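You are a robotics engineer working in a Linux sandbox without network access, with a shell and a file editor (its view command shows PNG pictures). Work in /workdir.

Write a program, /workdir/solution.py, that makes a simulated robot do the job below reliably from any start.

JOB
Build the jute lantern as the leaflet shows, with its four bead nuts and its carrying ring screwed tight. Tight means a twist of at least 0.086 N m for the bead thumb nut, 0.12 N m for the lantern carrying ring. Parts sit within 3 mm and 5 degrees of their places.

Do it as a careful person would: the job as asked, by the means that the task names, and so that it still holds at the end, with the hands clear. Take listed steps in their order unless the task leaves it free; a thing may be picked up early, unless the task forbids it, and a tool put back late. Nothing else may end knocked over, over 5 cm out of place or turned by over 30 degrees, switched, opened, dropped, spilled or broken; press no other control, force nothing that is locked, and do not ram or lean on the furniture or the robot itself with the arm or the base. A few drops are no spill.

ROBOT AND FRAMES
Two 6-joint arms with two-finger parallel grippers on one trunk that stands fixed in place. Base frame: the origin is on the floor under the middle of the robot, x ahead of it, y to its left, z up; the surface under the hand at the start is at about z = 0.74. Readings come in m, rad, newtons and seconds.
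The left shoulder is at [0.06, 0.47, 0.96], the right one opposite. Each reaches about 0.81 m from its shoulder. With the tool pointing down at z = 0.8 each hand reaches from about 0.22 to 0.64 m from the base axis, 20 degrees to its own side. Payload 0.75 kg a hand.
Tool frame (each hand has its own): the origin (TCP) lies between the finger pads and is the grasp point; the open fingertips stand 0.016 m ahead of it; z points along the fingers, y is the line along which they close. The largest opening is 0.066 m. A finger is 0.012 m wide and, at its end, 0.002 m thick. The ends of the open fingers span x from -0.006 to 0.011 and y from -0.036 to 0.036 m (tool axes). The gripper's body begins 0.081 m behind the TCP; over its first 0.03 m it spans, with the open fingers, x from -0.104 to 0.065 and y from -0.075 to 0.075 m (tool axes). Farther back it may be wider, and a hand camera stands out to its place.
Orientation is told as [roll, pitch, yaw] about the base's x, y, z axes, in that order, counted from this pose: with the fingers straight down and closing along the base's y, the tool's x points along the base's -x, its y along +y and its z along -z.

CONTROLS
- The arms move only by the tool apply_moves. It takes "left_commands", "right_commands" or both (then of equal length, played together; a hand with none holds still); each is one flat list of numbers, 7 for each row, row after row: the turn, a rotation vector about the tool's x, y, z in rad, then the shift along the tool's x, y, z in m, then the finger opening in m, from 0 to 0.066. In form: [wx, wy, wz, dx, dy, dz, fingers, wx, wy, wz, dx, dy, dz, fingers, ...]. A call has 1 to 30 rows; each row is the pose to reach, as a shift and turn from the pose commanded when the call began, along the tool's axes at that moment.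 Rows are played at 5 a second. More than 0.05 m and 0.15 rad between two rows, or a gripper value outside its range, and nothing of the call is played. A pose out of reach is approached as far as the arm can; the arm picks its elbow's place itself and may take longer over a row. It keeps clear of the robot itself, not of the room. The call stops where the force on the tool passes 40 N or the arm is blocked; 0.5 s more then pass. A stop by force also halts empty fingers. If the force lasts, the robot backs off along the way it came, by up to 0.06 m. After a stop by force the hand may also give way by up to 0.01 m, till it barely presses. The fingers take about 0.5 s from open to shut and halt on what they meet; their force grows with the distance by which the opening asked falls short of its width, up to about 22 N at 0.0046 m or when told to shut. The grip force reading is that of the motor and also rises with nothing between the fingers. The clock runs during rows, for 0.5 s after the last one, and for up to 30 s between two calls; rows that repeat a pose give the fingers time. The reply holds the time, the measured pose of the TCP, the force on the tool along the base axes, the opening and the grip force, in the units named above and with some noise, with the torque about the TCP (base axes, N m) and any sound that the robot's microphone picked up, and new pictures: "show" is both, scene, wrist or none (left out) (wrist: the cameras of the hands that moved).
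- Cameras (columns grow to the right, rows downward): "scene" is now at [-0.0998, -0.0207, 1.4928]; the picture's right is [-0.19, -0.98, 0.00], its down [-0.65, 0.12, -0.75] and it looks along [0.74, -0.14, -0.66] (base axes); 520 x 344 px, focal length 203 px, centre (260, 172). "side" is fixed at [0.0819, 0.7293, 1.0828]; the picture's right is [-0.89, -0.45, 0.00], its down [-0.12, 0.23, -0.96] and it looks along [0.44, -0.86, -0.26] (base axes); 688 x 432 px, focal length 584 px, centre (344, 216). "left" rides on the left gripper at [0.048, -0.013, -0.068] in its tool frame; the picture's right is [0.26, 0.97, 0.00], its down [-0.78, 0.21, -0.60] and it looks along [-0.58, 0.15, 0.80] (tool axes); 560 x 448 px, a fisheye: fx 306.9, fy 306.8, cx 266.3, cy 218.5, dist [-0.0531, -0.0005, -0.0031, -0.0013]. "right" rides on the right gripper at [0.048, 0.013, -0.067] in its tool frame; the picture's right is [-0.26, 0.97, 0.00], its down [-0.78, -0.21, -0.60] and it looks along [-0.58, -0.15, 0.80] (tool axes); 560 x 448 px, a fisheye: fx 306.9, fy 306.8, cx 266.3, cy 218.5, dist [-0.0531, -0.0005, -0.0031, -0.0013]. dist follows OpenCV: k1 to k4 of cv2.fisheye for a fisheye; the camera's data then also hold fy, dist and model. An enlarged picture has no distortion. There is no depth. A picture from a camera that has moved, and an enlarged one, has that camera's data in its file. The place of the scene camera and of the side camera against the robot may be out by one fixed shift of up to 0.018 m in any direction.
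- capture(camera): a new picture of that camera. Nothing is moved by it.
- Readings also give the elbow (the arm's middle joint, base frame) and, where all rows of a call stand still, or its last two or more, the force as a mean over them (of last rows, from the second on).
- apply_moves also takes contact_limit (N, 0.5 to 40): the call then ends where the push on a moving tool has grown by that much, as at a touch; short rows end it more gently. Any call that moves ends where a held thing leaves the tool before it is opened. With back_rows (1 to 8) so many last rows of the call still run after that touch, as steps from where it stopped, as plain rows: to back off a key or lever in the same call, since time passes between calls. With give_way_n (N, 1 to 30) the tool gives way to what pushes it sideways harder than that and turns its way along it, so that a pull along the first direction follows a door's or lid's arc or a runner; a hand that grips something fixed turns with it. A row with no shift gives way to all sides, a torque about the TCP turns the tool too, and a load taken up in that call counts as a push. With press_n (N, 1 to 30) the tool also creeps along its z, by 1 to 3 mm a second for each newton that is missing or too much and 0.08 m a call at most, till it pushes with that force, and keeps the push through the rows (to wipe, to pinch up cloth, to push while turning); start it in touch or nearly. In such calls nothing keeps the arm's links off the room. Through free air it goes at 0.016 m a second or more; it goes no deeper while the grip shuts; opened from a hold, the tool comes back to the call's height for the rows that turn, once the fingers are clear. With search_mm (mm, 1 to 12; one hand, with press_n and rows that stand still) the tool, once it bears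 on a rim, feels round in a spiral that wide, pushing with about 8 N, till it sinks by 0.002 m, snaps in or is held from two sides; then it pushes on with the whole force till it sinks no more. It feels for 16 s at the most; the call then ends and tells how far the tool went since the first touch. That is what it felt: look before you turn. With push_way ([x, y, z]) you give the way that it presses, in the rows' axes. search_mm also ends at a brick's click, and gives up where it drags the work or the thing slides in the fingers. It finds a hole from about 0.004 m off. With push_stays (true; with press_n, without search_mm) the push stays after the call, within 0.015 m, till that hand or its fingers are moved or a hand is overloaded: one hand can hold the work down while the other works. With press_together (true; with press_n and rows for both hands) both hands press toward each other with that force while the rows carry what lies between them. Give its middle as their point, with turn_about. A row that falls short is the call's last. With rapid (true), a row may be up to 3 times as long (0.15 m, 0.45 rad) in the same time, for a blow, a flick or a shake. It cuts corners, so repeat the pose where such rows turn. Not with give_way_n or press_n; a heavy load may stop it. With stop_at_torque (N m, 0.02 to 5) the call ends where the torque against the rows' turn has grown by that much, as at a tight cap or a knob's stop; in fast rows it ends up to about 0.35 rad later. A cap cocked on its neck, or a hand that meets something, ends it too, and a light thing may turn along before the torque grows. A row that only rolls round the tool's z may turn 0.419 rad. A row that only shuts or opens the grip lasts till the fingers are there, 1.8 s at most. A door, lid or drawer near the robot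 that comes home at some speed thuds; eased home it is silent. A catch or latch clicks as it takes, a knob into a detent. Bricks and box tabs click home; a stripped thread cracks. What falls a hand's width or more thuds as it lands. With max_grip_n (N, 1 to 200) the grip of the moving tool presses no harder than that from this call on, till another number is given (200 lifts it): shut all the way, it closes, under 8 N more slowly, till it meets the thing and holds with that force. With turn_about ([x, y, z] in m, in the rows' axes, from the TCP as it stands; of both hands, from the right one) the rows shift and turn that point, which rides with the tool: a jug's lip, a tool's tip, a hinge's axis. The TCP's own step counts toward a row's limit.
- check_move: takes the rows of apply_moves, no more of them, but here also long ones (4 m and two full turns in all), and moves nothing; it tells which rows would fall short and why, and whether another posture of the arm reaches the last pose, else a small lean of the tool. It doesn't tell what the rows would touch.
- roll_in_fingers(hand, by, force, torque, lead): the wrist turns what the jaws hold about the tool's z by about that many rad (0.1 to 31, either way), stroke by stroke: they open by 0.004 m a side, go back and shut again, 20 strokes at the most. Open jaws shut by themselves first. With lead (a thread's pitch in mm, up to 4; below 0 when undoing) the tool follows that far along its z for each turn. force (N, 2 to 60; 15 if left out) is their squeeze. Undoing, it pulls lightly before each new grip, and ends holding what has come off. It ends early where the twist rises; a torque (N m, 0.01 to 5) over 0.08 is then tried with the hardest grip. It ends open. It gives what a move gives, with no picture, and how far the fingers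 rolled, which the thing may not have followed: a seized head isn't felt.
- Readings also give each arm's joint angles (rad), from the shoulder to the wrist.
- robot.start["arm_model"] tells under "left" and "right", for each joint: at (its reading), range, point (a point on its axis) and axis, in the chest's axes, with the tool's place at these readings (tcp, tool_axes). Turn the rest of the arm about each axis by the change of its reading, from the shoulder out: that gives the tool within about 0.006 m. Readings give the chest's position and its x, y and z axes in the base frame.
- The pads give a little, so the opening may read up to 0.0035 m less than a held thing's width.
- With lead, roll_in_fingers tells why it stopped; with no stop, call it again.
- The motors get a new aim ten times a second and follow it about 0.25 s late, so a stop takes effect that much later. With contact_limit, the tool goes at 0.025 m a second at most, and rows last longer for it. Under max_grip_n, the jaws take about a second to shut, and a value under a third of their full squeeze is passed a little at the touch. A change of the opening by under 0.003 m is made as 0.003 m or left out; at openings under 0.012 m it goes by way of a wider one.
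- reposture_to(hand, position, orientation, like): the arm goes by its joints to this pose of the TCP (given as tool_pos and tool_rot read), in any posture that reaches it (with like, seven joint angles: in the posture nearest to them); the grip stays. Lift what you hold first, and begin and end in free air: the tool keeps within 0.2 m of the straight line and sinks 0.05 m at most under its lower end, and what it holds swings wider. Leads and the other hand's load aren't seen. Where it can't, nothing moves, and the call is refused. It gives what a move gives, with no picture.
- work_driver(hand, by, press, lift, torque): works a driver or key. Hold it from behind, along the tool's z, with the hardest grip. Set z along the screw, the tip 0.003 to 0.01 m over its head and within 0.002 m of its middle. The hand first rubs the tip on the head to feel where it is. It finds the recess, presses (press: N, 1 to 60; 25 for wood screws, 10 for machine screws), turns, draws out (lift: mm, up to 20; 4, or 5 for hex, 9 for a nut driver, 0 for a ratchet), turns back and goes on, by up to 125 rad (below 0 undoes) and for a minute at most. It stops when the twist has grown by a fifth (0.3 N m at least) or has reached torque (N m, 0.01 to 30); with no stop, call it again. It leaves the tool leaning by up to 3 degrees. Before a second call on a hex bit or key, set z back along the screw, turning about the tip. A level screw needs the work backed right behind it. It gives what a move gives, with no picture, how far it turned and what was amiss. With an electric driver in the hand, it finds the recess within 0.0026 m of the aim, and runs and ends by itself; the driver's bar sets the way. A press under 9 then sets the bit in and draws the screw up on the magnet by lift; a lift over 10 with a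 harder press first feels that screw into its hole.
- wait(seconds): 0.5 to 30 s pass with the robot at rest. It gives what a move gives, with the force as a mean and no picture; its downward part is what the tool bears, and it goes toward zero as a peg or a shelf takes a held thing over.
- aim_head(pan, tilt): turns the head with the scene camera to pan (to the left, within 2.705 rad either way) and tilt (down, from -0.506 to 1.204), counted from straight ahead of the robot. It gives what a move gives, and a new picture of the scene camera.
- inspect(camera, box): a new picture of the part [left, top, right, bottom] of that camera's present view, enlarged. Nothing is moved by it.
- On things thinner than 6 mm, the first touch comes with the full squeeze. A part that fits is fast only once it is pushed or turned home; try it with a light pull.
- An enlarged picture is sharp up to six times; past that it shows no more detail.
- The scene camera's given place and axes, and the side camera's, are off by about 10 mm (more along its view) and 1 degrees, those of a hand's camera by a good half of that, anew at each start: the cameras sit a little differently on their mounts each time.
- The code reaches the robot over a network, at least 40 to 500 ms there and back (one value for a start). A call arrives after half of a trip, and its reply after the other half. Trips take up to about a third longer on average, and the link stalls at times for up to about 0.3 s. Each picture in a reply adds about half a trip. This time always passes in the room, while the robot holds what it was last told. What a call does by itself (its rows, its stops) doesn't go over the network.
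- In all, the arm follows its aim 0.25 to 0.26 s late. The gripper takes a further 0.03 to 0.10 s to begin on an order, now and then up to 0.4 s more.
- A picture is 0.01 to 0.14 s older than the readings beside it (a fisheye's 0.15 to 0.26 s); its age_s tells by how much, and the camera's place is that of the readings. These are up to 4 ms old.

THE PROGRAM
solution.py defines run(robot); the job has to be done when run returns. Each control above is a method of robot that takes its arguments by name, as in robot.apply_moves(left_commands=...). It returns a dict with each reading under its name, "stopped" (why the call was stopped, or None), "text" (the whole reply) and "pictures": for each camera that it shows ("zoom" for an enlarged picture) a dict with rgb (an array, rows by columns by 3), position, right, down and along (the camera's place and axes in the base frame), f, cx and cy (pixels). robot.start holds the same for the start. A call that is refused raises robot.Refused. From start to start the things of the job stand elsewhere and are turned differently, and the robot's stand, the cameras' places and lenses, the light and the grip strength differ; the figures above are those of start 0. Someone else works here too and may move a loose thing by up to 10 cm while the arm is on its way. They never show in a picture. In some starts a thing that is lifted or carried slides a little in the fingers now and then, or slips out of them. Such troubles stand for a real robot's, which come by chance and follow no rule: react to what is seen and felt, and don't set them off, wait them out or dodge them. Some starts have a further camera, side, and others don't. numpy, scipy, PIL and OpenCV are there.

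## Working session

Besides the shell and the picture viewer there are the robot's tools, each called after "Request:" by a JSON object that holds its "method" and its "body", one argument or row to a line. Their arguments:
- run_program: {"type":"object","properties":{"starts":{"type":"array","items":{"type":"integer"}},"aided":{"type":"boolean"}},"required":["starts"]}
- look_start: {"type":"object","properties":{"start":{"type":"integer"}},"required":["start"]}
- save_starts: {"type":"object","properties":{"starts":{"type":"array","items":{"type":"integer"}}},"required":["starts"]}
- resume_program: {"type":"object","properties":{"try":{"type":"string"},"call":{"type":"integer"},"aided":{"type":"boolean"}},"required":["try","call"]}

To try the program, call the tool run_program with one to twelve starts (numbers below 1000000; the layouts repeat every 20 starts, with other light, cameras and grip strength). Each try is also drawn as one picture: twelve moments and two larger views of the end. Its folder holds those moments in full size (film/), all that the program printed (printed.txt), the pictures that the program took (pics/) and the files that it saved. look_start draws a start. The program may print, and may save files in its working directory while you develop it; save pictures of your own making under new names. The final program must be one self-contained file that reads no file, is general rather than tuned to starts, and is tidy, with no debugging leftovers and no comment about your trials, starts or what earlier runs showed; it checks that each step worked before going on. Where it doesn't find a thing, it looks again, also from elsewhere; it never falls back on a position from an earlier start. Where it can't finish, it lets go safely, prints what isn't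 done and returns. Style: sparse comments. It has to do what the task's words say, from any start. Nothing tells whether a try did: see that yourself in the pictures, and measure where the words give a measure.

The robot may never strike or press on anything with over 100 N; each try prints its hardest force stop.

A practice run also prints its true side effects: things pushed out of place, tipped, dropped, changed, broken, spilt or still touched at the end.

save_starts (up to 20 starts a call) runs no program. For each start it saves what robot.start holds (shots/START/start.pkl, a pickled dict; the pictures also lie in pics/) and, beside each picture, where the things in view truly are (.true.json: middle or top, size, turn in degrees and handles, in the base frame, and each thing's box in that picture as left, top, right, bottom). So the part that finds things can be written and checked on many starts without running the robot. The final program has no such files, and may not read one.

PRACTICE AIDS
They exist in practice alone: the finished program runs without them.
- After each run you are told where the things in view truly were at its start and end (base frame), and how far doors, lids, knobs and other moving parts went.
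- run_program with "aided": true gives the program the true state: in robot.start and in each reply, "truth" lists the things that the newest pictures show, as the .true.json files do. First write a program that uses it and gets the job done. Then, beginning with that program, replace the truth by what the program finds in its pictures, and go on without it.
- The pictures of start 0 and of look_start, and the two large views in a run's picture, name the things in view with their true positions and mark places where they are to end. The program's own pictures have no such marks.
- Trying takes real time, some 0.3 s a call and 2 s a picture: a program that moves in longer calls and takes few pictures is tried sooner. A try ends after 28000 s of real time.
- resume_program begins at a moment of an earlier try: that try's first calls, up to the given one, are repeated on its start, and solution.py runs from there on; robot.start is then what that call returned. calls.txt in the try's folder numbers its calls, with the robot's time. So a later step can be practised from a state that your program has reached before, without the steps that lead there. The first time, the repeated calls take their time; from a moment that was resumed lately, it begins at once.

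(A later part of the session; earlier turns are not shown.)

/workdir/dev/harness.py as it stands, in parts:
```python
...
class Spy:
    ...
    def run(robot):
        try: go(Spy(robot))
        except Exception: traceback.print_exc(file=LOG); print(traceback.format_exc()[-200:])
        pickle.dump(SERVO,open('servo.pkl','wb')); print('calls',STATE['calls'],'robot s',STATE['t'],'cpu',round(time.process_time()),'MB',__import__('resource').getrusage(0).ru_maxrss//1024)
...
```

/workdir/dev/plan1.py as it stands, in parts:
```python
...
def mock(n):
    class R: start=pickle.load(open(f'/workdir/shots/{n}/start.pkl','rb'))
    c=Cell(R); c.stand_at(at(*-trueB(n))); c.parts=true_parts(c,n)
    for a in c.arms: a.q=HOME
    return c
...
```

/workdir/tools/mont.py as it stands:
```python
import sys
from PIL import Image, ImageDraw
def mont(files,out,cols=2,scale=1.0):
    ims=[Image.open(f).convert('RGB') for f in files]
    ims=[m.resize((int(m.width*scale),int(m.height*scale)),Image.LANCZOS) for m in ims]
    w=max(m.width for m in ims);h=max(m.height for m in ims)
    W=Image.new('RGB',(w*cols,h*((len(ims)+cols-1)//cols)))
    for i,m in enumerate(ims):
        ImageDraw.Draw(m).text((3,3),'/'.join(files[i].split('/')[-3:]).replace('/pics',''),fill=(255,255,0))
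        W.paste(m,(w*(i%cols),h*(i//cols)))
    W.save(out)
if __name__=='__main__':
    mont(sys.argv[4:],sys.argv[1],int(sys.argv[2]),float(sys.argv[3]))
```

```bash
cd /workdir
cat tools/lg tools/ck; ls runs | tail -12; grep -n "STEP\|STROKE\|ARC\|TROUBLE\|PLACED" runs/016_start60/log.txt | cut -c1-150 | tail -60
```

```text
#!/bin/bash
# lg RUN [from-pattern] [n] : condensed log; V=pattern to drop
sed -n "/${2:-CHECKPOINT}/,\$p" /workdir/runs/$1/log.txt | grep -v -E "^\s+(File|\^|~|raise|w\.|self\.|arm\.|return|try|if |go\(|for |finally)|Traceback|${V:-zzzz}" | sed -E 's/\[ +/[/g; s/ +/ /g; s/([0-9])\.([0-9])[0-9]+/\1.\2/g; s/-0\.0?([] ])/0\1/g; s/([[ ])0\.0?([] ])/\10\2/g; s/([0-9])\.([] ])/\1\2/g; s/ \]/]/g' | cut -c1-${W:-170} | head -${3:-80}
#!/bin/bash
# ck RUN : call numbers to resume at for each checkpoint
for f in $(ls /workdir/runs/$1/ck_*.pkl | sort -t_ -k4 -n); do t=${f##*_}; t=${t%.pkl}; echo -n "$(basename $f | cut -d_ -f2):$(grep " $t s" /workdir/runs/$1/calls.txt | grep -v -E 'capture|inspect' | tail -1 | cut -d' ' -f1) "; done; echo
015_start53
015_start54
015_start55
016_start60
016_start64
016_start66
016_start67
016_start69
016_start70
016_start73
016_start76
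016_start77
83:[167 204s] STEP 3 post
121:[250 305s] PLACED post 0.75 0.27 0.18 0.02
123:[250 305s] STEP 4 post
158:[321 398s] PLACED post 0.78 0.91 0.37 0.22
160:[321 398s] STEP 5 post
196:[400 491s] PLACED post 0.68 0.63 0.44 0.07
198:[400 491s] STEP 10 plate
218:[440 564s] PLACED plate 0.77 0.61 0.32 0.34
220:[440 564s] STEP 11 nut
242:[487 637s] PLACED nut 0.74 0.40 -0.61 0.49
243:[487 637s] ARC nut left 40.00 -360.00 -448.00
250:[507 673s] STROKE turns 0.24 height 5.77 tight False felt 0 seated 0.00
255:[518 687s] STROKE turns 0.49 height 5.51 tight False felt 0 seated 0.00
260:[529 702s] STROKE turns 0.73 height 5.62 tight False felt 0 seated 0.00
265:[540 717s] STROKE turns 0.98 height 5.14 tight False felt 0 seated 0.00
270:[549 728s] STROKE turns 1.22 height 4.97 tight False felt 0 seated 0.00
275:[558 741s] STROKE turns 1.47 height 4.72 tight False felt 0 seated 0.00
280:[566 751s] STROKE turns 1.71 height 4.58 tight False felt 0 seated 0.00
285:[575 763s] STROKE turns 1.96 height 4.43 tight False felt 0 seated 0.00
290:[586 776s] STROKE turns 2.20 height 4.21 tight False felt 0 seated 0.00
295:[594 787s] STROKE turns 2.44 height 3.95 tight False felt 0 seated 0.00
300:[603 799s] STROKE turns 2.69 height 3.68 tight False felt 0 seated 0.00
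305:[612 812s] STROKE turns 2.93 height 3.62 tight False felt 0 seated 0.00
310:[620 823s] STROKE turns 3.18 height 3.32 tight False felt 0 seated 0.00
315:[630 837s] STROKE turns 3.42 height 3.16 tight False felt 0 seated 0.00
320:[640 850s] STROKE turns 3.67 height 2.92 tight False felt 0 seated 0.00
325:[648 862s] STROKE turns 3.91 height 2.66 tight False felt 0 seated 0.00
330:[656 873s] STROKE turns 4.16 height 2.53 tight False felt 0 seated 0.00
335:[665 885s] STROKE turns 4.40 height 2.43 tight False felt 0 seated 0.00
340:[676 899s] STROKE turns 4.64 height 2.15 tight False felt 0 seated 0.00
345:[685 913s] STROKE turns 4.89 height 1.99 tight False felt 0 seated 0.00
350:[693 924s] STROKE turns 5.13 height 1.77 tight False felt 0 seated 0.00
355:[704 938s] STROKE turns 5.38 height 1.65 tight False felt 0 seated 0.00
360:[714 951s] STROKE turns 5.62 height 1.47 tight False felt 0 seated 0.00
365:[724 964s] STROKE turns 5.87 height 1.14 tight False felt 0 seated 0.00
371:[736 980s] STROKE turns 6.11 height 1.10 tight True felt 0 seated 0.00
376:[747 991s] STROKE turns 6.24 height 0.94 tight True felt 1 seated 0.00
381:[756 1000s] STROKE turns 6.37 height 0.98 tight True felt 2 seated 0.00
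383:[759 1005s] STEP 12 nut
405:[805 1070s] PLACED nut 0.81 1.62 0.31 2.99
406:[805 1070s] ARC nut right 30.00 100.00 -28.00
413:[824 1105s] STROKE turns 0.36 height 4.94 tight False felt 0 seated 0.00
418:[832 1118s] STROKE turns 0.71 height 4.35 tight False felt 0 seated 0.00
423:[841 1132s] STROKE turns 1.07 height 3.86 tight False felt 0 seated 0.00
428:[851 1148s] STROKE turns 1.42 height 3.51 tight False felt 0 seated 0.00
433:[859 1161s] STROKE turns 1.78 height 3.43 tight False felt 0 seated 0.00
438:[868 1175s] STROKE turns 2.13 height 3.18 tight False felt 0 seated 0.00
443:[876 1188s] STROKE turns 2.49 height 2.88 tight False felt 0 seated 0.00
448:[884 1203s] STROKE turns 2.84 height 2.43 tight False felt 0 seated 0.00
453:[892 1218s] STROKE turns 3.20 height 2.11 tight False felt 0 seated 0.00
458:[903 1236s] STROKE turns 3.56 height 1.71 tight False felt 0 seated 0.00
463:[914 1254s] STROKE turns 3.91 height 1.58 tight False felt 0 seated 0.00
468:[925 1270s] STROKE turns 4.27 height 1.16 tight False felt 0 seated 0.00
475:[938 1288s] STROKE turns 4.62 height 0.97 tight False felt 0 seated 0.00
482:[951 1306s] STROKE turns 4.98 height 0.69 tight False felt 0 seated 0.00
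489:[962 1321s] STROKE turns 5.33 height 0.36 tight False felt 0 seated 0.00
496:[972 1337s] STROKE turns 5.69 height 0.33 tight False felt 0 seated 0.36
503:[984 1354s] STROKE turns 6.04 height 0.15 tight False felt 0 seated 0.71
508:[992 1363s] STROKE turns 6.17 height -0.11 tight True felt 1 seated 0.84
513:[1000 1371s] STROKE turns 6.30 height -0.26 tight True felt 2 seated 0.97
```

```bash
cd /workdir; sed -n '355,382p;484,520p' runs/016_start60/log.txt | cut -c1-230 | grep -v "look[0-9]"; cat runs/016_start60/printed.txt | tail -20; ls runs/016_start60
```

```text
[704 938s] STROKE turns 5.38 height 1.65 tight False felt 0 seated 0.00
[707 942s] shut gap 19.7 F 18.6 f [0.8 0.2 0.2] m [-0.22 -0.08 -0.08]
[708 946s]    turn -448.00 twist -0.03 False gap 19.7 F 17.4 f [-16.    9.5   1. ] m [-0.13 -0.07  0.1 ] lag [ -3.19  -4.56 -14.18   5.65   0.92  -7.6 ]
[714 951s]     nut 0.71/94 p[ 46.08  46.26 134.34] lean[-0.03  0.  ] yaw-13.2 d [-0.   -0.03 -0.04  0.04  0.01  0.01]
[714 951s] STROKE turns 5.62 height 1.47 tight False felt 0 seated 0.00
[717 955s] shut gap 20.0 F 18.5 f [ 1.6 -2.4  0.2] m [-0.19 -0.05 -0.08]
[718 958s]    turn -448.00 twist 0.03 False gap 19.7 F 17.9 f [-16.    9.8   2.2] m [ 0.04 -0.16  0.1 ] lag [ -3.31   6.66 -34.49   1.73  13.77   2.25]
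[724 964s]     nut 0.72/98 p[ 46.05  46.44 133.98] lean[-0.01  0.04] yaw-101.3 d [-0.04 -0.01 -0.13 -0.02  0.18 -0.16]
[724 964s] STROKE turns 5.87 height 1.14 tight False felt 0 seated 0.00
[728 969s] shut gap 20.0 F 18.2 f [  9.4 -12.5  -0.6] m [0.05 0.06 0.07]
[729 971s]    turn -405.84 twist 0.01 False gap 20.0 F 17.8 f [ 11.4 -11.9  -0.4] m [0.14 0.09 0.01] lag [ -2.87 -55.64   6.79  -2.05  -8.06   2.69]
[730 974s]    turn -448.00 twist -0.07 False gap 20.0 F 18.2 f [-15.5   7.7   2.7] m [ 0.04 -0.13  0.2 ] lag [ -4.09  -8.89  -5.12   4.03  -3.44 -11.56]
[736 980s]     nut 0.73/96 p[ 46.07  46.46 133.9 ] lean[-0.01 -0.01] yaw170.6 d [ 0.01 -0.01 -0.05  0.02  0.01  0.12]
[736 980s] STROKE turns 6.11 height 1.10 tight True felt 0 seated 0.00
[740 984s] shut gap 19.7 F 19.5 f [ 15.5 -17.7  -0.2] m [0.17 0.15 0.09]
[741 986s]    turn -405.84 twist -0.13 False gap 19.7 F 19.7 f [  9.7 -10.5  -3. ] m [-0.04 -0.1   0.2 ] lag [ -4.76 -55.08   3.68   7.68  -3.54 -21.02]
[747 991s]     nut 0.72/98 p[ 46.25  45.84 133.76] lean[-0.02 -0.01] yaw124.5 d [ 0.01 -0.02 -0.31  0.17 -0.62 -0.04]
[747 991s] STROKE turns 6.24 height 0.94 tight True felt 1 seated 0.00
[749 994s] shut gap 19.4 F 18.2 f [ 2.9 -3.1  2.1] m [0.1  0.14 0.15]
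[750 996s]    turn -405.84 twist -0.08 False gap 19.7 F 19.6 f [ 10.6 -11.7  -1.1] m [0.19 0.12 0.14] lag [ -1.75 -52.77   0.42  -4.2   -3.85  -6.31]
[756 1000s]     nut 0.71/102 p[ 46.24  46.08 133.74] lean[-0.01  0.02] yaw78.6 d [-0.02 -0.01 -0.03 -0.    0.25  0.08]
[756 1000s] STROKE turns 6.37 height 0.98 tight True felt 2 seated 0.00
[759 1005s] CHECKPOINT 12
[954 1311s]    turn 54.16 twist 0.05 False gap 19.7 F 18.4 f [13.1  7.4  0. ] m [-0.03  0.24  0.04] lag [  6.46 -47.84  -3.51  -9.33   0.46  11.93]
[955 1313s]    turn 8.33 twist 0.05 False gap 19.7 F 17.6 f [ -9.  -10.8   0. ] m [ 0.21 -0.06  0.06] lag [  8.8   -0.35 -25.53  -5.39  15.64   7.75]
[956 1315s]    turn -28.00 twist -0.01 False gap 19.7 F 17.7 f [-10.6 -13.7  -0.4] m [ 0.19 -0.02  0.12] lag [  8.25   2.83 -32.7   -0.8   16.49   1.18]
[962 1321s]     nut 0.76/110 p[ 46.97 -46.56 134.38] lean[ 0.01 -0.13] yaw76.5 d [ 0.13  0.01  0.16  0.16  0.04 -0.01]
[962 1321s] STROKE turns 5.33 height 0.36 tight False felt 0 seated 0.00
[963 1323s] shut gap 20.0 F 18.0 f [-16.9  -8.5   0.6] m [ 0.02 -0.35 -0.14]
[964 1326s]    turn 54.16 twist 0.07 False gap 20.0 F 18.6 f [15.   9.  -1.8] m [-0.06  0.27  0.03] lag [  6.45 -47.1   -7.78  -8.97   3.17  11.34]
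[965 1329s]    turn 8.33 twist -0.04 False gap 20.0 F 17.7 f [ -9.4 -11.5  -0.1] m [ 0.18 -0.06  0.14] lag [  7.96  -3.89 -21.05  -9.45   7.17   9.42]
[966 1330s]    turn -28.00 twist -0.02 False gap 20.0 F 17.8 f [-10.8 -15.1  -0.1] m [ 0.21 -0.02  0.13] lag [  7.55   1.15 -32.54  -4.85  16.49   4.86]
[972 1337s]     nut 0.74/111 p[ 46.96 -46.49 134.33] lean[-0.   -0.12] yaw-51.5 d [ 0.12 -0.   -0.01 -0.01  0.06  0.23]
[972 1337s] STROKE turns 5.69 height 0.33 tight False felt 0 seated 0.36
[975 1341s] shut gap 20.0 F 18.7 f [-8.9 -4.9 -0.3] m [ 0.07 -0.33 -0.17]
[976 1344s]    turn 54.16 twist 0.08 False gap 20.0 F 18.4 f [12.9  8.2 -0.9] m [-0.03  0.27  0.03] lag [  5.69 -48.98  -6.22  -8.87   0.57  16.05]
[977 1346s]    turn 8.33 twist 0.06 False gap 19.7 F 18.6 f [ -7.3 -10.4  -2. ] m [ 0.23 -0.05  0.06] lag [  9.67  -5.59 -20.94  -7.76   8.96   4.77]
[978 1348s]    turn -28.00 twist -0.09 False gap 19.4 F 17.0 f [ -9.8 -14.3  -1.3] m [ 0.11 -0.06  0.18] lag [  9.91 -11.77  -7.15  -7.15  -0.31  14.91]
[984 1354s]     nut 0.74/108 p[ 46.24 -46.41 134.11] lean[ 0.04 -0.07] yaw-178.8 d [ 0.07  0.04  0.64 -0.72  0.08  0.06]
[984 1354s] STROKE turns 6.04 height 0.15 tight False felt 0 seated 0.71
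[985 1356s] shut gap 20.0 F 18.1 f [0.  0.1 1. ] m [-0.12  0.26  0.1 ]
[986 1359s]    turn 54.16 twist -0.17 False gap 19.7 F 20.3 f [12.8  7.4 -0.4] m [-0.25  0.11  0.16] lag [  4.75 -49.57  -0.28   0.31  -5.62  19.22]
[992 1363s]     nut 0.73/104 p[ 45.9  -46.6  133.81] lean[ 0.02 -0.08] yaw135.6 d [ 0.08  0.02  0.31 -0.34 -0.19 -0.19]
[992 1363s] STROKE turns 6.17 height -0.11 tight True felt 1 seated 0.84
[993 1365s] shut gap 19.4 F 18.3 f [-8.3 -4.5  0.8] m [-0.14  0.11  0.07]
[994 1367s]    turn 54.16 twist -0.20 False gap 19.7 F 18.3 f [12.8  7.1 -1.1] m [-0.07  0.2   0.3 ] lag [  6.71 -51.33   2.67  -8.18  -6.09  25.78]
[1000 1371s]     nut 0.72/99 p[ 45.91 -47.02 133.68] lean[ 0.05 -0.09] yaw90.0 d [ 0.09  0.05  0.24  0.01 -0.41 -0.13]
[1000 1371s] STROKE turns 6.30 height -0.26 tight True felt 2 seated 0.97
[1003 1376s] CHECKPOINT 13
calls 1005 robot s 1385.0 cpu 85 MB 239
calls.txt
ck_0_77_92.5.pkl
ck_11_440_564.1.pkl
ck_12_759_1005.0.pkl
ck_13_1003_1376.2.pkl
ck_3_167_204.2.pkl
ck_4_250_305.2.pkl
ck_5_321_397.8.pkl
ck_6_400_491.4.pkl
film
film.png
log.txt
looks
pics
printed.txt
servo.pkl
solution.py
```

```bash
cd /workdir; grep -n "STEP\|TROUBLE\|PLACED\|EXAM\|PLAN\|STOPPED" runs/016_start66/log.txt | sed -E 's/ +/ /g' | cut -c1-150 | tail -75
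```

```text
33:[76 95s] STEP 0 socket
39:[84 102s] EXAMINED socket p[-99.27 358.97 0.53] lean[-0.2 -0.12] yaw-0.0
40:[84 102s] PLAN socket 1.94 pick left
46:[93 117s] PLAN socket 1.89 set_down left
51:[106 140s] PLAN socket 0.60 pick right
57:[121 170s] PLAN socket 0.89 insert right
66:[149 205s] PLACED socket 0.85 0.44 0.17 0.32
68:[149 205s] STEP 1 candle
73:[160 234s] EXAMINED candle p[ 120.14 -313.24 -2.11] lean[-0.13 0.63] yaw-0.1
74:[160 234s] PLAN candle 0.52 pick right
80:[172 257s] PLAN candle 0.14 insert right
92:[206 299s] PLACED candle 0.80 1.36 0.53 1.53
94:[206 299s] STEP 2 post
96:[212 320s] PLAN post 1.29 pick right
98:[215 327s] EXAMINED post p[-129.96 -135.2 -0.01] lean[-0.13 0.03] yaw89.8
99:[215 327s] PLAN post 1.29 pick right
105:[224 343s] PLAN post 1.51 insert right
129:[278 392s] PLACED post 0.80 0.27 0.40 0.13
131:[278 392s] STEP 3 post
133:[283 408s] PLAN post 0.20 pick right
135:[286 414s] EXAMINED post p[-129.91 -200.23 0.01] lean[-0.07 0.04] yaw-179.9
136:[286 414s] PLAN post 0.20 pick right
142:[295 429s] PLAN post 0.19 insert right
169:[360 488s] PLACED post 0.74 0.51 0.26 0.14
171:[360 488s] STEP 4 post
173:[366 505s] PLAN post 0.26 pick right
175:[370 514s] EXAMINED post p[-132.4 133.52 -0.06] lean[-0.11 -0.77] yaw-152.3
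176:[370 514s] PLAN post 0.20 pick right
179:[376 533s] TROUBLE the post is not where it was
183:[381 542s] PLAN post 0.27 pick right
185:[385 552s] EXAMINED post p[-129.99 135.05 0.04] lean[-0.03 -0.12] yaw-179.8
186:[385 552s] PLAN post 0.27 pick right
192:[399 582s] PLAN post 0.19 insert right
216:[456 642s] PLACED post 0.76 0.16 0.27 0.18
218:[456 642s] STEP 5 post
221:[465 666s] EXAMINED post p[-129.93 200.45 -0.03] lean[ 0.01 -0.2 ] yaw91.1
222:[465 666s] PLAN post 0.28 pick right
228:[475 692s] PLAN post 0.19 insert right
252:[526 752s] PLACED post 0.78 0.17 0.15 0.22
254:[526 752s] STEP 6 panel
256:[532 770s] PLAN panel 0.47 pick right
257:[532 770s] PLAN panel 0.47 pick right
263:[540 786s] PLAN panel 0.51 insert right
292:[583 834s] PLACED panel 0.79 1.03 0.19 0.12
294:[583 834s] STEP 7 panel
296:[589 852s] PLAN panel 1.76 pick left
302:[598 871s] PLAN panel 1.76 insert left
326:[631 913s] PLACED panel 0.79 1.13 0.13 0.20
328:[631 913s] STEP 8 panel
330:[636 928s] PLAN panel 0.33 pick right
331:[636 928s] PLAN panel 0.33 pick right
337:[644 944s] PLAN panel 0.32 insert right
364:[681 985s] PLACED panel 0.75 7.13 0.07 0.59
365:[681 985s] TROUBLE the panel does not sit in its place
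367:[686 1002s] PLAN panel 0.42 pick right
368:[686 1002s] PLAN panel 0.42 pick right
374:[697 1022s] PLAN panel 0.37 insert right
577:[1058 1290s] TROUBLE the panel does not go in
578:[1058 1290s] PLAN panel inf None None
579:[1058 1290s] TROUBLE no hand can bring the panel to its place
580:[1058 1290s] PLAN panel inf None None
581:[1058 1290s] PLAN panel inf None None
582:[1058 1290s] TROUBLE no hand can bring the panel to its place
583:[1058 1290s] PLAN panel inf None None
584:[1058 1290s] TROUBLE no hand can bring the panel to its place
585:[1058 1290s] PLAN panel inf None None
586:[1058 1290s] PLAN panel inf None None
587:[1058 1290s] TROUBLE no hand can bring the panel to its place
591: log('STEP',n,place.kind); w.fit_in(place); checkpoint(w,str(n+1))
```

```bash
cd /workdir; sed -n '328,400p' runs/016_start66/log.txt | sed -E 's/\[ +/[/g; s/ +/ /g; s/([0-9])\.([0-9])[0-9]+/\1.\2/g; s/-0\.0?([] ])/0\1/g; s/([[ ])0\.0?([] ])/\10\2/g' | cut -c1-170
```

```text
[631 913s] STEP 8 panel
[636 928s] look105 q=0.7 s[0 0 0. 0 0. 0] base [0 0.0 0.7] 0.1s
[636 928s] PLAN panel 0.3 pick right
[636 928s] PLAN panel 0.3 pick right
[638 936s] look106 q=0.7 r[0 0 0 0.2 0 0] base [0 0.0 0.7] 0.1s
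[638 936s] panel 0.7/100 p[-19.5 -335.1 1.9 ] lean[-0.2 0] yaw0 d [0 -0.2 -0.1 0.7 -0.1 0]
[642 941s] grip panel 4.2 5.0 [0 -0.3 -0.2 0.8 -0.2 0.8]
[644 944s] look107 q=0.8 r[0 0 0 0.0 0 0 ] base [0 0.0 0.7] 0.1s
[644 944s] panel 0.7/88 p[-18.7 -333.5 37.7] lean[0 -0.4] yaw-0.2 d [0 0.1 0.2 -0.6 0 -0.1]
[644 944s] PLAN panel 0.3 insert right
[653 960s] look108 q=0.7 r[0 0 0 0 0 0] l[0 0 0 0 0 0 ] s[0 0 0 0 0 0.0] base [0 0 0.7] 0.5s
[653 960s] panel 0.8/346 p[-0.9 49.4 129.2] lean[0 -0.4] yaw89.5 d [0.4 -0.4 -0.5 0.1 0.8 0.2]
[653 960s] post 0.7/439 p[46.4 47.0 12.2] lean[0.1 0] yaw-179.7 d [0 0 0 0 -0.1 0]
[653 960s] post 0.7/68 p[-46.2 46.5 12.4] lean[0.1 0] yaw-90.6 d [0 0 -0.2 0 -0.2 0]
[653 960s] insert panel h 111.2 due inf misses 0 [0.4 0 -0.4 -0.9 2.7] [0 0 0]
[662 966s] look109 q=0.7 r[0 0 0 0.0 0 0] l[0 0 0 0 0 0 ] s[0 0 0 0 0 0 ] base [0 0 0.7] 0.4s
[662 966s] panel 0.8/331 p[0.8 46.4 114.3] lean[0.1 -0.1] yaw90.0 d [0 0 0 0.2 -0.1 0.1]
[662 966s] post 0.7/402 p[46.4 47.0 12.2] lean[0.1 0] yaw-179.7 d [0 0 0 0.0 0 0. ]
[662 966s] post 0.7/71 p[-46.2 46.4 12.4] lean[0.1 0] yaw-90.8 d [0 0 -0.2 0 0 0 ]
[662 966s] insert panel h 96.2 due 98.0 misses 0 [0.2 0 0.0 0.7 -0.2] [-0.1 0.2 0]
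[664 970s] look110 q=0.7 r[0 0.0 0 0 0 0] base [0 0 0.7] 0.1s
[664 970s] panel 0.8/58 p[0 47.6 87.6] lean[0.5 0.1] yaw90.1 d [0 0.4 0 -0.3 0 -0.5]
[664 970s] insert panel h 69.5 due 76.2 misses 0 [-0.1 0.4 0.2 -0.1 0.8] [-0.1 0.1 0]
[666 973s] look111 q=0.7 r[0 0. 0 0 0.0 0] base [0 0 0.7] 0.1s
[666 973s] panel 0.8/56 p[-0.8 46.6 60.3] lean[0.7 0.3] yaw90.1 d [-0.1 0.5 0 -0.6 0 -0.2]
[666 973s] insert panel h 42.2 due 49.5 misses 0 [-0.3 0.6 0.1 -0.8 -0.1] [-0.1 0.1 0]
[668 976s] look112 q=0.7 r[0 0 0 0 0 0.0] base [0 0 0.7] 0.1s
[668 976s] panel 0.8/79 p[0 46.7 33.5] lean[0.4 0.3] yaw90.2 d [0 0.2 0 -0.3 0 -0.3 ]
[668 976s] insert panel h 15.4 due 22.2 misses 0 [-0.2 0.3 0.2 -0.1 0] [-0.1 0.1 0]
[674 979s] look113 q=0.7 r[0 0 0 0.1 0 0.0] l[0 0 0 0.0 0 0] s[0 0. 0 0 0 0. ] base [0 0 0.8] 0.5s
[674 979s] panel 0.7/251 p[6.9 47.0 18.6] lean[-0.9 0.3] yaw90.1 d [-0.1 -0.8 -0.1 5.8 -0.3 1.5]
[674 979s] post 0.7/237 p[46.5 47.1 12.3] lean[0 0] yaw-180.0 d [0 0 -0.2 0 0.1 0.1]
[674 979s] post 0.8/3 p[-46.2 46.4 12.4] lean[0.1 0] yaw-90.8 d [0 0 0 0 0.0 0 ]
[674 979s] insert panel h 0.6 due 1.3 misses 0 [-0.3 -1.0 0.1 6.8 0.1] [-0.1 0.3 -0.1]
[681 985s] look114 q=0.7 r[0 0 0. 0 0 0] l[0 0 0. 0 0 0.0] s[0 0 0. 0 0.0 0] base [-0.2 0.3 0.7] 0.4s
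[681 985s] panel 0.7/178 p[7.7 46.6 18.1 ] lean[-0.4 0.2] yaw89.8 d [0.1 0.6 -0.3 0.5 -0.3 -0.6]
[681 985s] PLACED panel 0.7 7.1 0 0.5
[681 985s] TROUBLE the panel does not sit in its place
[686 1002s] look115 q=0.7 s[0 0 0 0.0 0 0] base [-0.1 0.4 0.9] 0.1s
[686 1002s] PLAN panel 0.4 pick right
[686 1002s] PLAN panel 0.4 pick right
[689 1012s] look116 q=0.7 r[0 0 0 0 0 0] base [-0.2 0.3 0.8] 0.1s
[689 1012s] panel 0.7/51 p[9.2 46.8 18.4] lean[0 0.1] yaw-90.0 d [0 0.5 0.2 1.5 0.1 0.3]
[695 1019s] grip panel 4.2 5.0 [0 0.1 0 0 -0.1 -1.8]
[697 1022s] look117 q=0.7 r[0 0 0 0 0.0 0] base [-0.2 0.3 0.8] 0.2s
[697 1022s] panel 0.6/102 p[9.3 46.3 52.3] lean[0.4 -0.5] yaw-90.2 d [0.7 0.2 0 1.4 1.3 -0.6]
[697 1022s] PLAN panel 0.3 insert right
[705 1036s] look118 q=0.4 r[0 0 0 0 -0.2 0] l[0 0.0 0 0.1 0.1 -0.1] s[0 0. 0 0 0 0] base [0 0.9 1.0] 1.1s
[705 1036s] panel 0.6/657 p[5.1 45.7 131.4] lean[-2.5 -0.3] yaw-90.7 d [0.2 -2.9 -0.4 5.1 -0.9 0]
[705 1036s] post 0.4/481 p[46.2 47.3 11.8] lean[0 0.1 ] yaw-178.5 d [-0.1 -0.1 1.7 -0.6 0.3 -0.4]
[705 1036s] post 0.3/69 p[-45.9 46.7 12.4] lean[0.1 0] yaw-90.7 d [0 0 0.2 -0.1 0.1 0]
[705 1036s] insert panel h 113.4 due inf misses 0 [0.3 -2.6 -0.6 4.2 -1.2] [0 0 0]
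[716 1045s] look119 q=0.4 r[0 0. 0 0 0.1 0] l[0 0.0 0 0.0 0.1 0] s[0 0 0 0 0 0] base [0 1.0 1.0] 1.1s
[716 1045s] panel 0.6/659 p[2.6 47.5 116. ] lean[3.3 -0.7] yaw-90.2 d [0.1 4.3 0.2 -4.8 0.5 -0.6]
[716 1045s] post 0.5/468 p[45.7 47.5 11.8] lean[-0.1 0.1] yaw178.9 d [0 0 -2.6 -0.4 0.2 0]
[716 1045s] post 0.4/71 p[-45.9 46.6 12.4] lean[0.1 0] yaw-90.7 d [0 0.0 0 0 0 0]
[716 1045s] insert panel h 97.8 due 98.0 misses 0 [0.7 3.3 -0.1 1.5 0.5] [0 0.3 0]
[718 1050s] look120 q=0.4 r[0 0 0 0 0 -0.1 ] base [0 1.1 1.0] 0.2s
[718 1050s] panel 0.6/132 p[3.4 49.6 115.8] lean[3.0 -2.1] yaw-90.4 d [0.2 5.0 -0.2 -7.4 -0.2 -0.4 ]
[718 1050s] insert panel h 97.7 due 77.8 misses 0 [2.1 3.0 -0.4 2.3 2.5] [-0.1 0.2 0]
[729 1057s] look121 q=0.4 r[0 0 0 0.0 0 0.1] l[0 0.0 0 0.1 0 0] s[0 0 0 0 0 0] base [0.8 1.3 0.9] 0.6s
[729 1057s] panel 0.5/657 p[3.9 46.9 116.7] lean[1.5 -0.4] yaw-88.9 d [0 2.2 0.5 -1.3 -0.3 -0.4 ]
[729 1057s] post 0.5/477 p[46.2 47.7 11.8] lean[0 0.2] yaw178.7 d [0 0.1 -0.2 0.4 0.1 0 ]
[729 1057s] post 0.3/71 p[-45.8 46.7 12.4] lean[0.1 0.1] yaw-90.7 d [0 0 0. 0 0.0 0]
[729 1057s] insert panel h 98.6 due 95.7 misses 1 [0.4 1.5 0.2 3.2 0] [0 0.1 0]
[741 1067s] look122 q=0.4 r[0 0 0 0 0 0] l[0 0.0 0 0.1 0 0] s[0 0 0 0 0 0] base [0.9 1.6 0.7] 0.5s
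[741 1067s] panel 0.6/626 p[-3.5 46.3 118.9] lean[2.2 0.1] yaw-90.3 d [-0.4 2.5 -0.6 -5.1 0 0.9 ]
[741 1067s] post 0.5/499 p[46.4 47.7 11.7] lean[0 0.0] yaw178.8 d [0.1 0 0.0 0.2 0 0]
[741 1067s] post 0.3/69 p[-45.6 46.7 12.5] lean[0.2 0.1] yaw-90.8 d [0 0 -0.1 0.1 0 0.0]
[741 1067s] insert panel h 100.8 due 98.0 misses 2 [-0.2 2.2 -1.2 -4.3 -0.4] [-0.1 0.2 -0.1]
[752 1076s] look123 q=0.5 r[0 0 0 0 0 0] l[0 0 0.0 0 0 0 ] s[0 0 0 0 0 0] base [0.9 1.4 0.3] 0.8s
[752 1076s] panel 0.5/342 p[3.7 46.3 116.7] lean[2.8 -0.2 ] yaw-88.8 d [0.2 3.9 0 -4.5 -0.2 -0.9]
[752 1076s] post 0.6/352 p[46.3 47.7 11.7] lean[0 0.1 ] yaw178.8 d [0 0 0 -0.1 0 0]
```

```bash
cd /workdir; python3 -c "
import cv2
for n in (108,113,114): print(cv2.imread(f'runs/016_start66/looks/{n}.jpg').shape)"; python3 tools/mont.py /tmp/a.png 1 1.0 runs/016_start66/looks/113.jpg
```

```text
(1120, 1680, 3)
(1120, 1680, 3)
(1120, 1680, 3)
```

View /tmp/a.png

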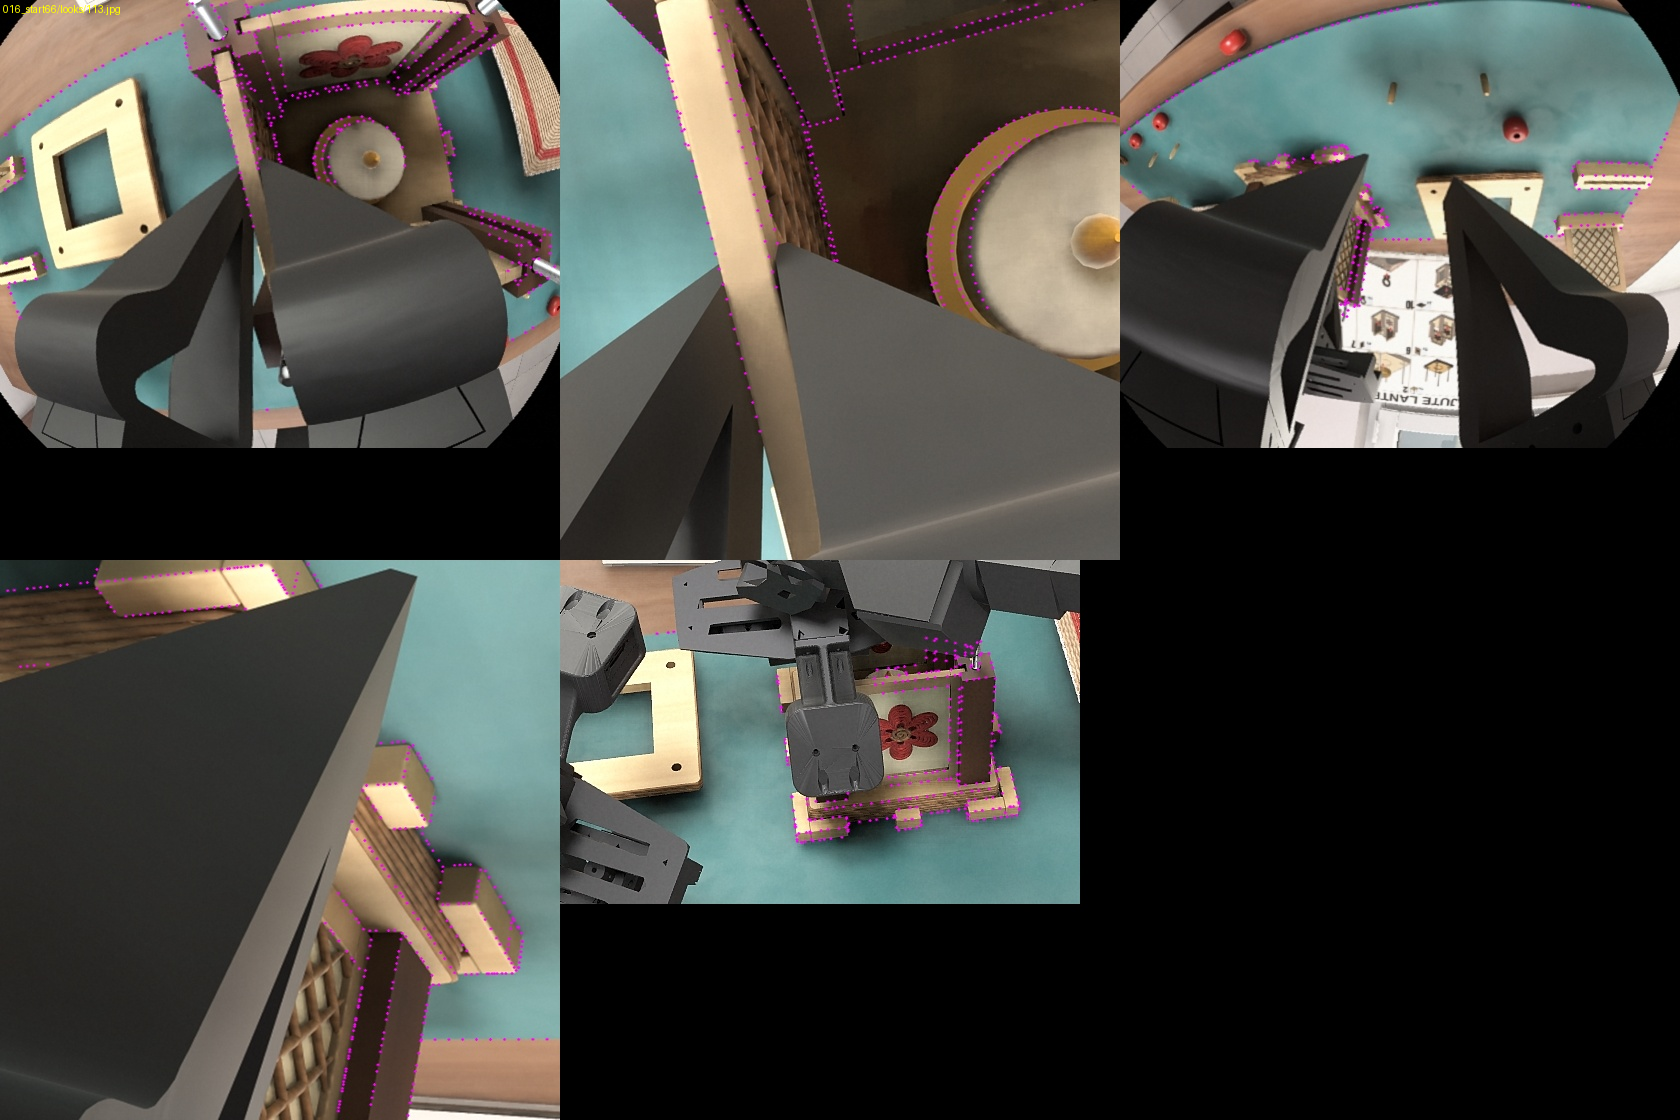

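```bash
cd /workdir; grep -n "STEP\|TROUBLE\|PLACED\|EXAM\|PLAN\|STOPPED\|insert panel" runs/016_start67/log.txt | sed -E 's/ +/ /g' | cut -c1-130 | tail -42; for r in 64 70; do echo == $r; grep -n "STEP\|TROUBLE\|PLACED\|EXAM\|PLAN\|STOPPED\|grip " runs/016_start$r/log.txt | sed -E 's/ +/ /g' | cut -c1-130 | tail -14; done
```

```text
292:[589 901s] insert panel h 8.68 due 16.11 misses 0 [ 0.31 -0.18 0.07 -0.27 -0.88] [-0.11 0.21 0.06]
297:[595 905s] insert panel h -0.12 due 1.30 misses 0 [ 0.07 -0.13 0.06 1.22 0.32] [-0.14 0.28 0.04]
300:[602 912s] PLACED panel 0.74 1.46 -0.11 0.08
302:[602 912s] STEP 7 panel
304:[608 932s] PLAN panel 2.12 pick left
310:[619 955s] PLAN panel 2.04 hand_over left
318:[633 987s] PLAN panel 0.04 insert right
323:[641 1003s] insert panel h 115.73 due inf misses 0 [-0.02 -0.23 0.26 0.77 0.83] [-0.13 0.23 0.04]
328:[652 1012s] insert panel h 98.93 due 98.00 misses 0 [-1.21 -0.06 -0.31 1.37 1.06] [-0.47 0.21 0.03]
333:[664 1022s] insert panel h 99.65 due 98.00 misses 1 [-0.17 -0.68 0.65 1.3 0.41] [-0.41 0.23 0.08]
338:[674 1030s] insert panel h 99.47 due 98.00 misses 2 [-0.49 -0.53 -0.69 1.37 0.53] [-0.29 -0.19 -0.08]
343:[682 1037s] insert panel h 97.67 due 98.00 misses 3 [-3.19 -0.71 0.17 1.36 0.09] [-0.43 0.16 0.04]
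348:[685 1042s] insert panel h 86.49 due 77.67 misses 0 [ 2.08 -1.34 1.32 2.27 17.05] [-0.41 0.19 0.1 ]
357:[702 1051s] insert panel h 92.84 due 84.49 misses 1 [-11.59 -0.69 0.32 -1.4 -8.39] [-0.42 0.19 0.07]
362:[714 1064s] insert panel h 97.39 due 90.84 misses 2 [-4.19 -1.39 -1.21 2.71 -3.67] [-0.34 0.1 0.11]
367:[726 1075s] insert panel h 99.11 due 95.39 misses 3 [-1.21 -0.02 -0.55 0.75 1.19] [-0.38 0.21 0.12]
372:[738 1085s] insert panel h 99.33 due 98.00 misses 4 [-0.78 -0.21 0.31 0.69 -0.78] [-0.35 0.18 0.15]
377:[750 1095s] insert panel h 99.37 due 98.00 misses 5 [-0.75 -0.08 -0.78 1.53 -0.11] [-0.35 0.22 0.13]
382:[761 1105s] insert panel h 99.55 due 98.00 misses 6 [-0.38 -0.52 -0.14 1.17 1.61] [-0.35 0.07 0.08]
387:[769 1111s] insert panel h 99.91 due 98.00 misses 7 [ 0.2 -0.43 0.37 1.57 0.56] [-0.26 0.15 0.18]
392:[779 1120s] insert panel h 99.69 due 98.00 misses 8 [-0.18 -0.2 -0.98 1.08 1.12] [-0.46 -0.06 -0.07]
397:[788 1128s] insert panel h 99.81 due 98.00 misses 9 [ 0.04 -0.18 -0.02 -0.56 1.42] [-0.31 0.14 0.17]
402:[799 1138s] insert panel h 99.93 due 98.00 misses 10 [0.21 0.11 0.06 1.46 0.85] [-0.32 0.21 0.15]
407:[806 1144s] insert panel h 99.61 due 98.00 misses 11 [-0.23 -0.12 -0.65 0.72 1.75] [-0.35 0.19 0.17]
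412:[816 1152s] insert panel h 99.93 due 98.00 misses 12 [ 0.17 0.03 -0.61 0.63 0.46] [-0.35 0.22 0.12]
417:[823 1158s] insert panel h 99.30 due 98.00 misses 13 [-0.76 -0.21 0.44 2.24 0.96] [-0.34 0.16 0.16]
422:[833 1168s] insert panel h 100.02 due 98.00 misses 14 [ 0.28 -0.21 -1.16 1.73 1.67] [-0.39 0.18 0.13]
423:[833 1168s] TROUBLE the panel does not go in
424:[834 1172s] PLAN panel inf None None
425:[834 1172s] PLAN panel inf None None
426:[834 1172s] TROUBLE no hand can bring the panel to its place
427:[834 1172s] PLAN panel inf None None
428:[834 1172s] TROUBLE no hand can bring the panel to its place
429:[834 1172s] PLAN panel inf None None
430:[834 1172s] PLAN panel inf None None
431:[834 1172s] TROUBLE no hand can bring the panel to its place
432:[834 1172s] PLAN panel inf None None
433:[834 1172s] TROUBLE no hand can bring the panel to its place
434:[834 1172s] PLAN panel inf None None
435:[834 1172s] PLAN panel inf None None
436:[834 1172s] TROUBLE no hand can bring the panel to its place
440: log('STEP',n,place.kind); w.fit_in(place); checkpoint(w,str(n+1))
== 64
245:[458 773s] EXAMINED roof p[ 32.67 -163.58 0.24] lean[ 0.22 -0.26] yaw10.8
246:[458 773s] PLAN roof 0.04 pick right
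249:[463 785s] grip roof 21.60 30.00 [-0.04 -0.02 -0.32 -0.51 -0.46 -0.4 ]
250:[463 785s] TROUBLE the grip missed the roof
255:[472 804s] EXAMINED roof p[ 32.53 -163.72 0.23] lean[ 0.26 -0.3 ] yaw10.4
256:[472 804s] PLAN roof 0.04 pick right
259:[480 818s] grip roof 21.50 30.00 [ 0.37 -0.47 -0.06 0.76 0.3 1.97]
260:[480 818s] TROUBLE the grip missed the roof
265:[489 837s] EXAMINED roof p[ 33.48 -163.67 0.25] lean[ 0.24 -0.31] yaw10.1
266:[489 837s] PLAN roof 0.04 pick right
269:[494 848s] grip roof 21.50 30.00 [ 0.23 0.19 -0.17 0.04 0.6 -0.93]
270:[494 848s] TROUBLE the grip missed the roof
274: log('STEP',n,place.kind); w.fit_in(place); checkpoint(w,str(n+1))
281:<run_path>.Trouble: the grip missed the roof
== 70
241:[440 750s] EXAMINED roof p[ 34.49 -190.37 0.12] lean[ 0.11 -0.21] yaw0.6
242:[440 750s] PLAN roof 0.02 pick right
245:[445 763s] grip roof 20.50 30.00 [ 0.06 -0.18 0.12 -0.23 0.12 -1.05]
246:[445 763s] TROUBLE the grip missed the roof
251:[454 781s] EXAMINED roof p[ 34.27 -190.37 0.12] lean[ 0.08 -0.3 ] yaw0.6
252:[454 781s] PLAN roof 0.02 pick right
255:[461 796s] grip roof 20.20 30.00 [ 0.16 -0.68 0.21 1.44 -0.05 2.35]
256:[461 796s] TROUBLE the grip missed the roof
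261:[470 816s] EXAMINED roof p[ 36.57 -190.25 0.14] lean[ 0.11 -0.24] yaw-3.3
262:[470 816s] PLAN roof 0.02 pick right
265:[475 829s] grip roof 20.30 30.00 [-0.42 0.05 0.07 -0.81 -0.29 -1.49]
266:[475 829s] TROUBLE the grip missed the roof
270: log('STEP',n,place.kind); w.fit_in(place); checkpoint(w,str(n+1))
277:<run_path>.Trouble: the grip missed the roof
```

```bash
cd /workdir; nproc; free -g | head -2; cp -r src /tmp/src_ctx6; cat dev/ed.py; sed -n 1,41p dev/plan1.py; sed -n 1,30p runs/016_start76/log.txt | sed -E 's/\[ +/[/g; s/ +/ /g' | cut -c1-150 | grep -v FOUND
```

```text
2
               total        used        free      shared  buff/cache   available
Mem:               3           0           3           0           0           3
def sub(f,a,b,n=1):
    f='/workdir/'+f; s=open(f).read(); assert s.count(a)>=1,(f,a); open(f,'w').write(s.replace(a,b) if n==0 else s.replace(a,b,n))
exec(open('/workdir/dev/lib.py').read())
def true_parts(cell,n):
    B=trueB(n); P=[]
    for t in truth(n):
        c=np.array(t['centre'])-B; y=t['yaw']*DEG; nm=t['name']; R=rot_z(y)@rot_y(t['tilt']*DEG)
        kind=[k for k in('post','panel','plate','roof','socket','candle','nut') if k in nm][0]
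        h=dict(post=53,panel=49,plate=4,roof=38.5,socket=9,candle=28.5,nut=0)[kind]*MM
        if kind=='panel': R=EYE
        b=Body(kind,frame(R,c-R[:,2]*h),cell.shapes[kind],spread(.5,2,1.5,1)); b.label=nm.split()[0]; P.append(b)
    return P
def mock(n):
    class R: start=pickle.load(open(f'/workdir/shots/{n}/start.pkl','rb'))
    c=Cell(R); c.stand_at(at(*-trueB(n))); c.parts=true_parts(c,n)
    for a in c.arms: a.q=HOME
    return c
if __name__=='__main__':
  G=make_grips()
  for n in map(int,sys.argv[1:]):
    c=mock(n); P=lambda k:[p for p in c.parts if p.name==k]; print('layout',n,trueB(n)[:2])
    steps=[(P('socket')[0],at(0,0,.013),TURNS['socket'],.02),(P('candle')[0],at(0,0,.016),TURNS['candle'],.025)]
    po=P('post')
    for k,p in ((0,po[2]),(3,po[0]),(1,po[3]),(2,po[1])): steps.append((p,at(CORNERS[k][0]*.046,CORNERS[k][1]*.046,.013,np.pi+k*np.pi/2),spins(1),.135))
    pa=P('panel'); f=lambda l,s:[p for p in pa if p.label==l and p.p[1]*s>0][0]
    for p,T in ((f('rosette',-1),at(.046,0,.018)),(f('rosette',1),at(-.046,0,.018)),(f('lattice',1),at(0,.046,.018,np.pi/2)),(f('lattice',-1),at(0,-.046,.018,np.pi/2))): steps.append((p,T,spins(2),.105))
    steps.append((P('plate')[0],at(0,0,.119),spins(4),.026))
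    for (i,j),p in zip(CORNERS,P('nut')): steps.append((p,at(i*.046,j*.046,.1345),TURNS['nut'],.02))
    steps.append((P('roof')[0],at(0,0,.119),TURNS['roof'],.04))
    for p,Y,S,rise in steps:
        t=time.time(); g=G[p.name]; out=[]
        def d(s,j,k):
            T=s.poses[k]@g.T[j]; z=T[:3,2]; return f'[h{np.arctan2(T[0,1]*-1,T[1,1])/DEG:.0f} t{np.arccos(-z[2])/DEG:.0f} r{s.room[k,j]/MM:.1f}]'
        for a in c.arms:
            W=c.obstacles(a,[p],False)
            s1=Stage(a,g,p.T@TURNS[p.name],.03,W); s2=Stage(a,g,Y@S,rise,W,.5)
            cost,j,k=cheapest(s1,s2)
            if j is not None: out.append(f'{a.name[0].upper()} {cost:.1f} w{g.width[j]/MM:.0f} {d(s1,j,k[0])}{d(s2,j,k[1])}')
            else:
                r=[cheapest(s) for s in(s1,s2)]
                out.append(a.name[0]+' '+' '.join('-' if j is None else f'({cost:.1f} w{g.width[j]/MM:.0f}{d(s,j,k[0])})' for s,(cost,j,k) in zip((s1,s2),r)))
        print(f'{p.name:7}',(p.p[:2]/MM).round(),(Y[:2,3]/MM).round(),' | '.join(out),f'{time.time()-t:.1f}s')
        p.T=Y
[7 7s] look1 q=0.70 s[0.1 -0.25 0.08 -6.54 -1.99 2.05] base [-0.02 0.19 -0.1 ] 0.1s
[9 7s] look2 q=0.68 s[0. 0. 0. 0.07 -0.06 -0.02] base [-0.03 0.24 -0.11] 0.1s
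[11 7s] look3 q=0.68 s[0. 0. -0. 0.06 0. 0.03] base [-0.03 0.28 -0.12] 0.1s
[31 29s] look4 q=0.66 r[1.26 0.07 0.4 3.52 -8.82 -15.2 ] base [0.02 0.32 -0.1 ] 0.2s
[35 34s] look5 q=0.72 r[-0.25 -0.01 -0.07 0.78 0.52 -0.64] base [0.02 0.32 -0.09] 0.1s
[39 42s] look6 q=0.80 r[-0.12 0.43 -0.03 1.22 1.39 0.62] base [0.03 0.2 -0.08] 0.2s
[43 48s] look7 q=0.79 r[0.03 0.07 0.08 -0.17 -0.24 0.11] base [0.01 0.19 -0.09] 0.1s
[47 55s] look8 q=0.80 r[0.01 -0. -0.02 -0.25 0.06 -0.01] base [-0. 0.18 -0.06] 0.1s
[53 70s] look9 q=0.32 l[1.15 0.05 4.1 -13.82 26.42 -33.96] base [-0. 0.16 -0.06] 0.2s
[57 74s] look10 q=0.17 l[0. 0. 0. 0. 0. 0.] base [0. 0.16 -0.06] 0.1s
[61 80s] look11 q=0.17 l[0. 0. 0. 0. 0. 0.] base [0.01 0.17 -0.06] 0.3s
[65 85s] look12 q=0.17 l[0. 0. 0. 0. 0. 0.] base [0. 0.18 -0.06] 0.3s
[69 88s] look13 q=0.19 l[0. 0. 0. 0. 0. 0.] base [0.01 0.2 -0.09] 0.3s
```

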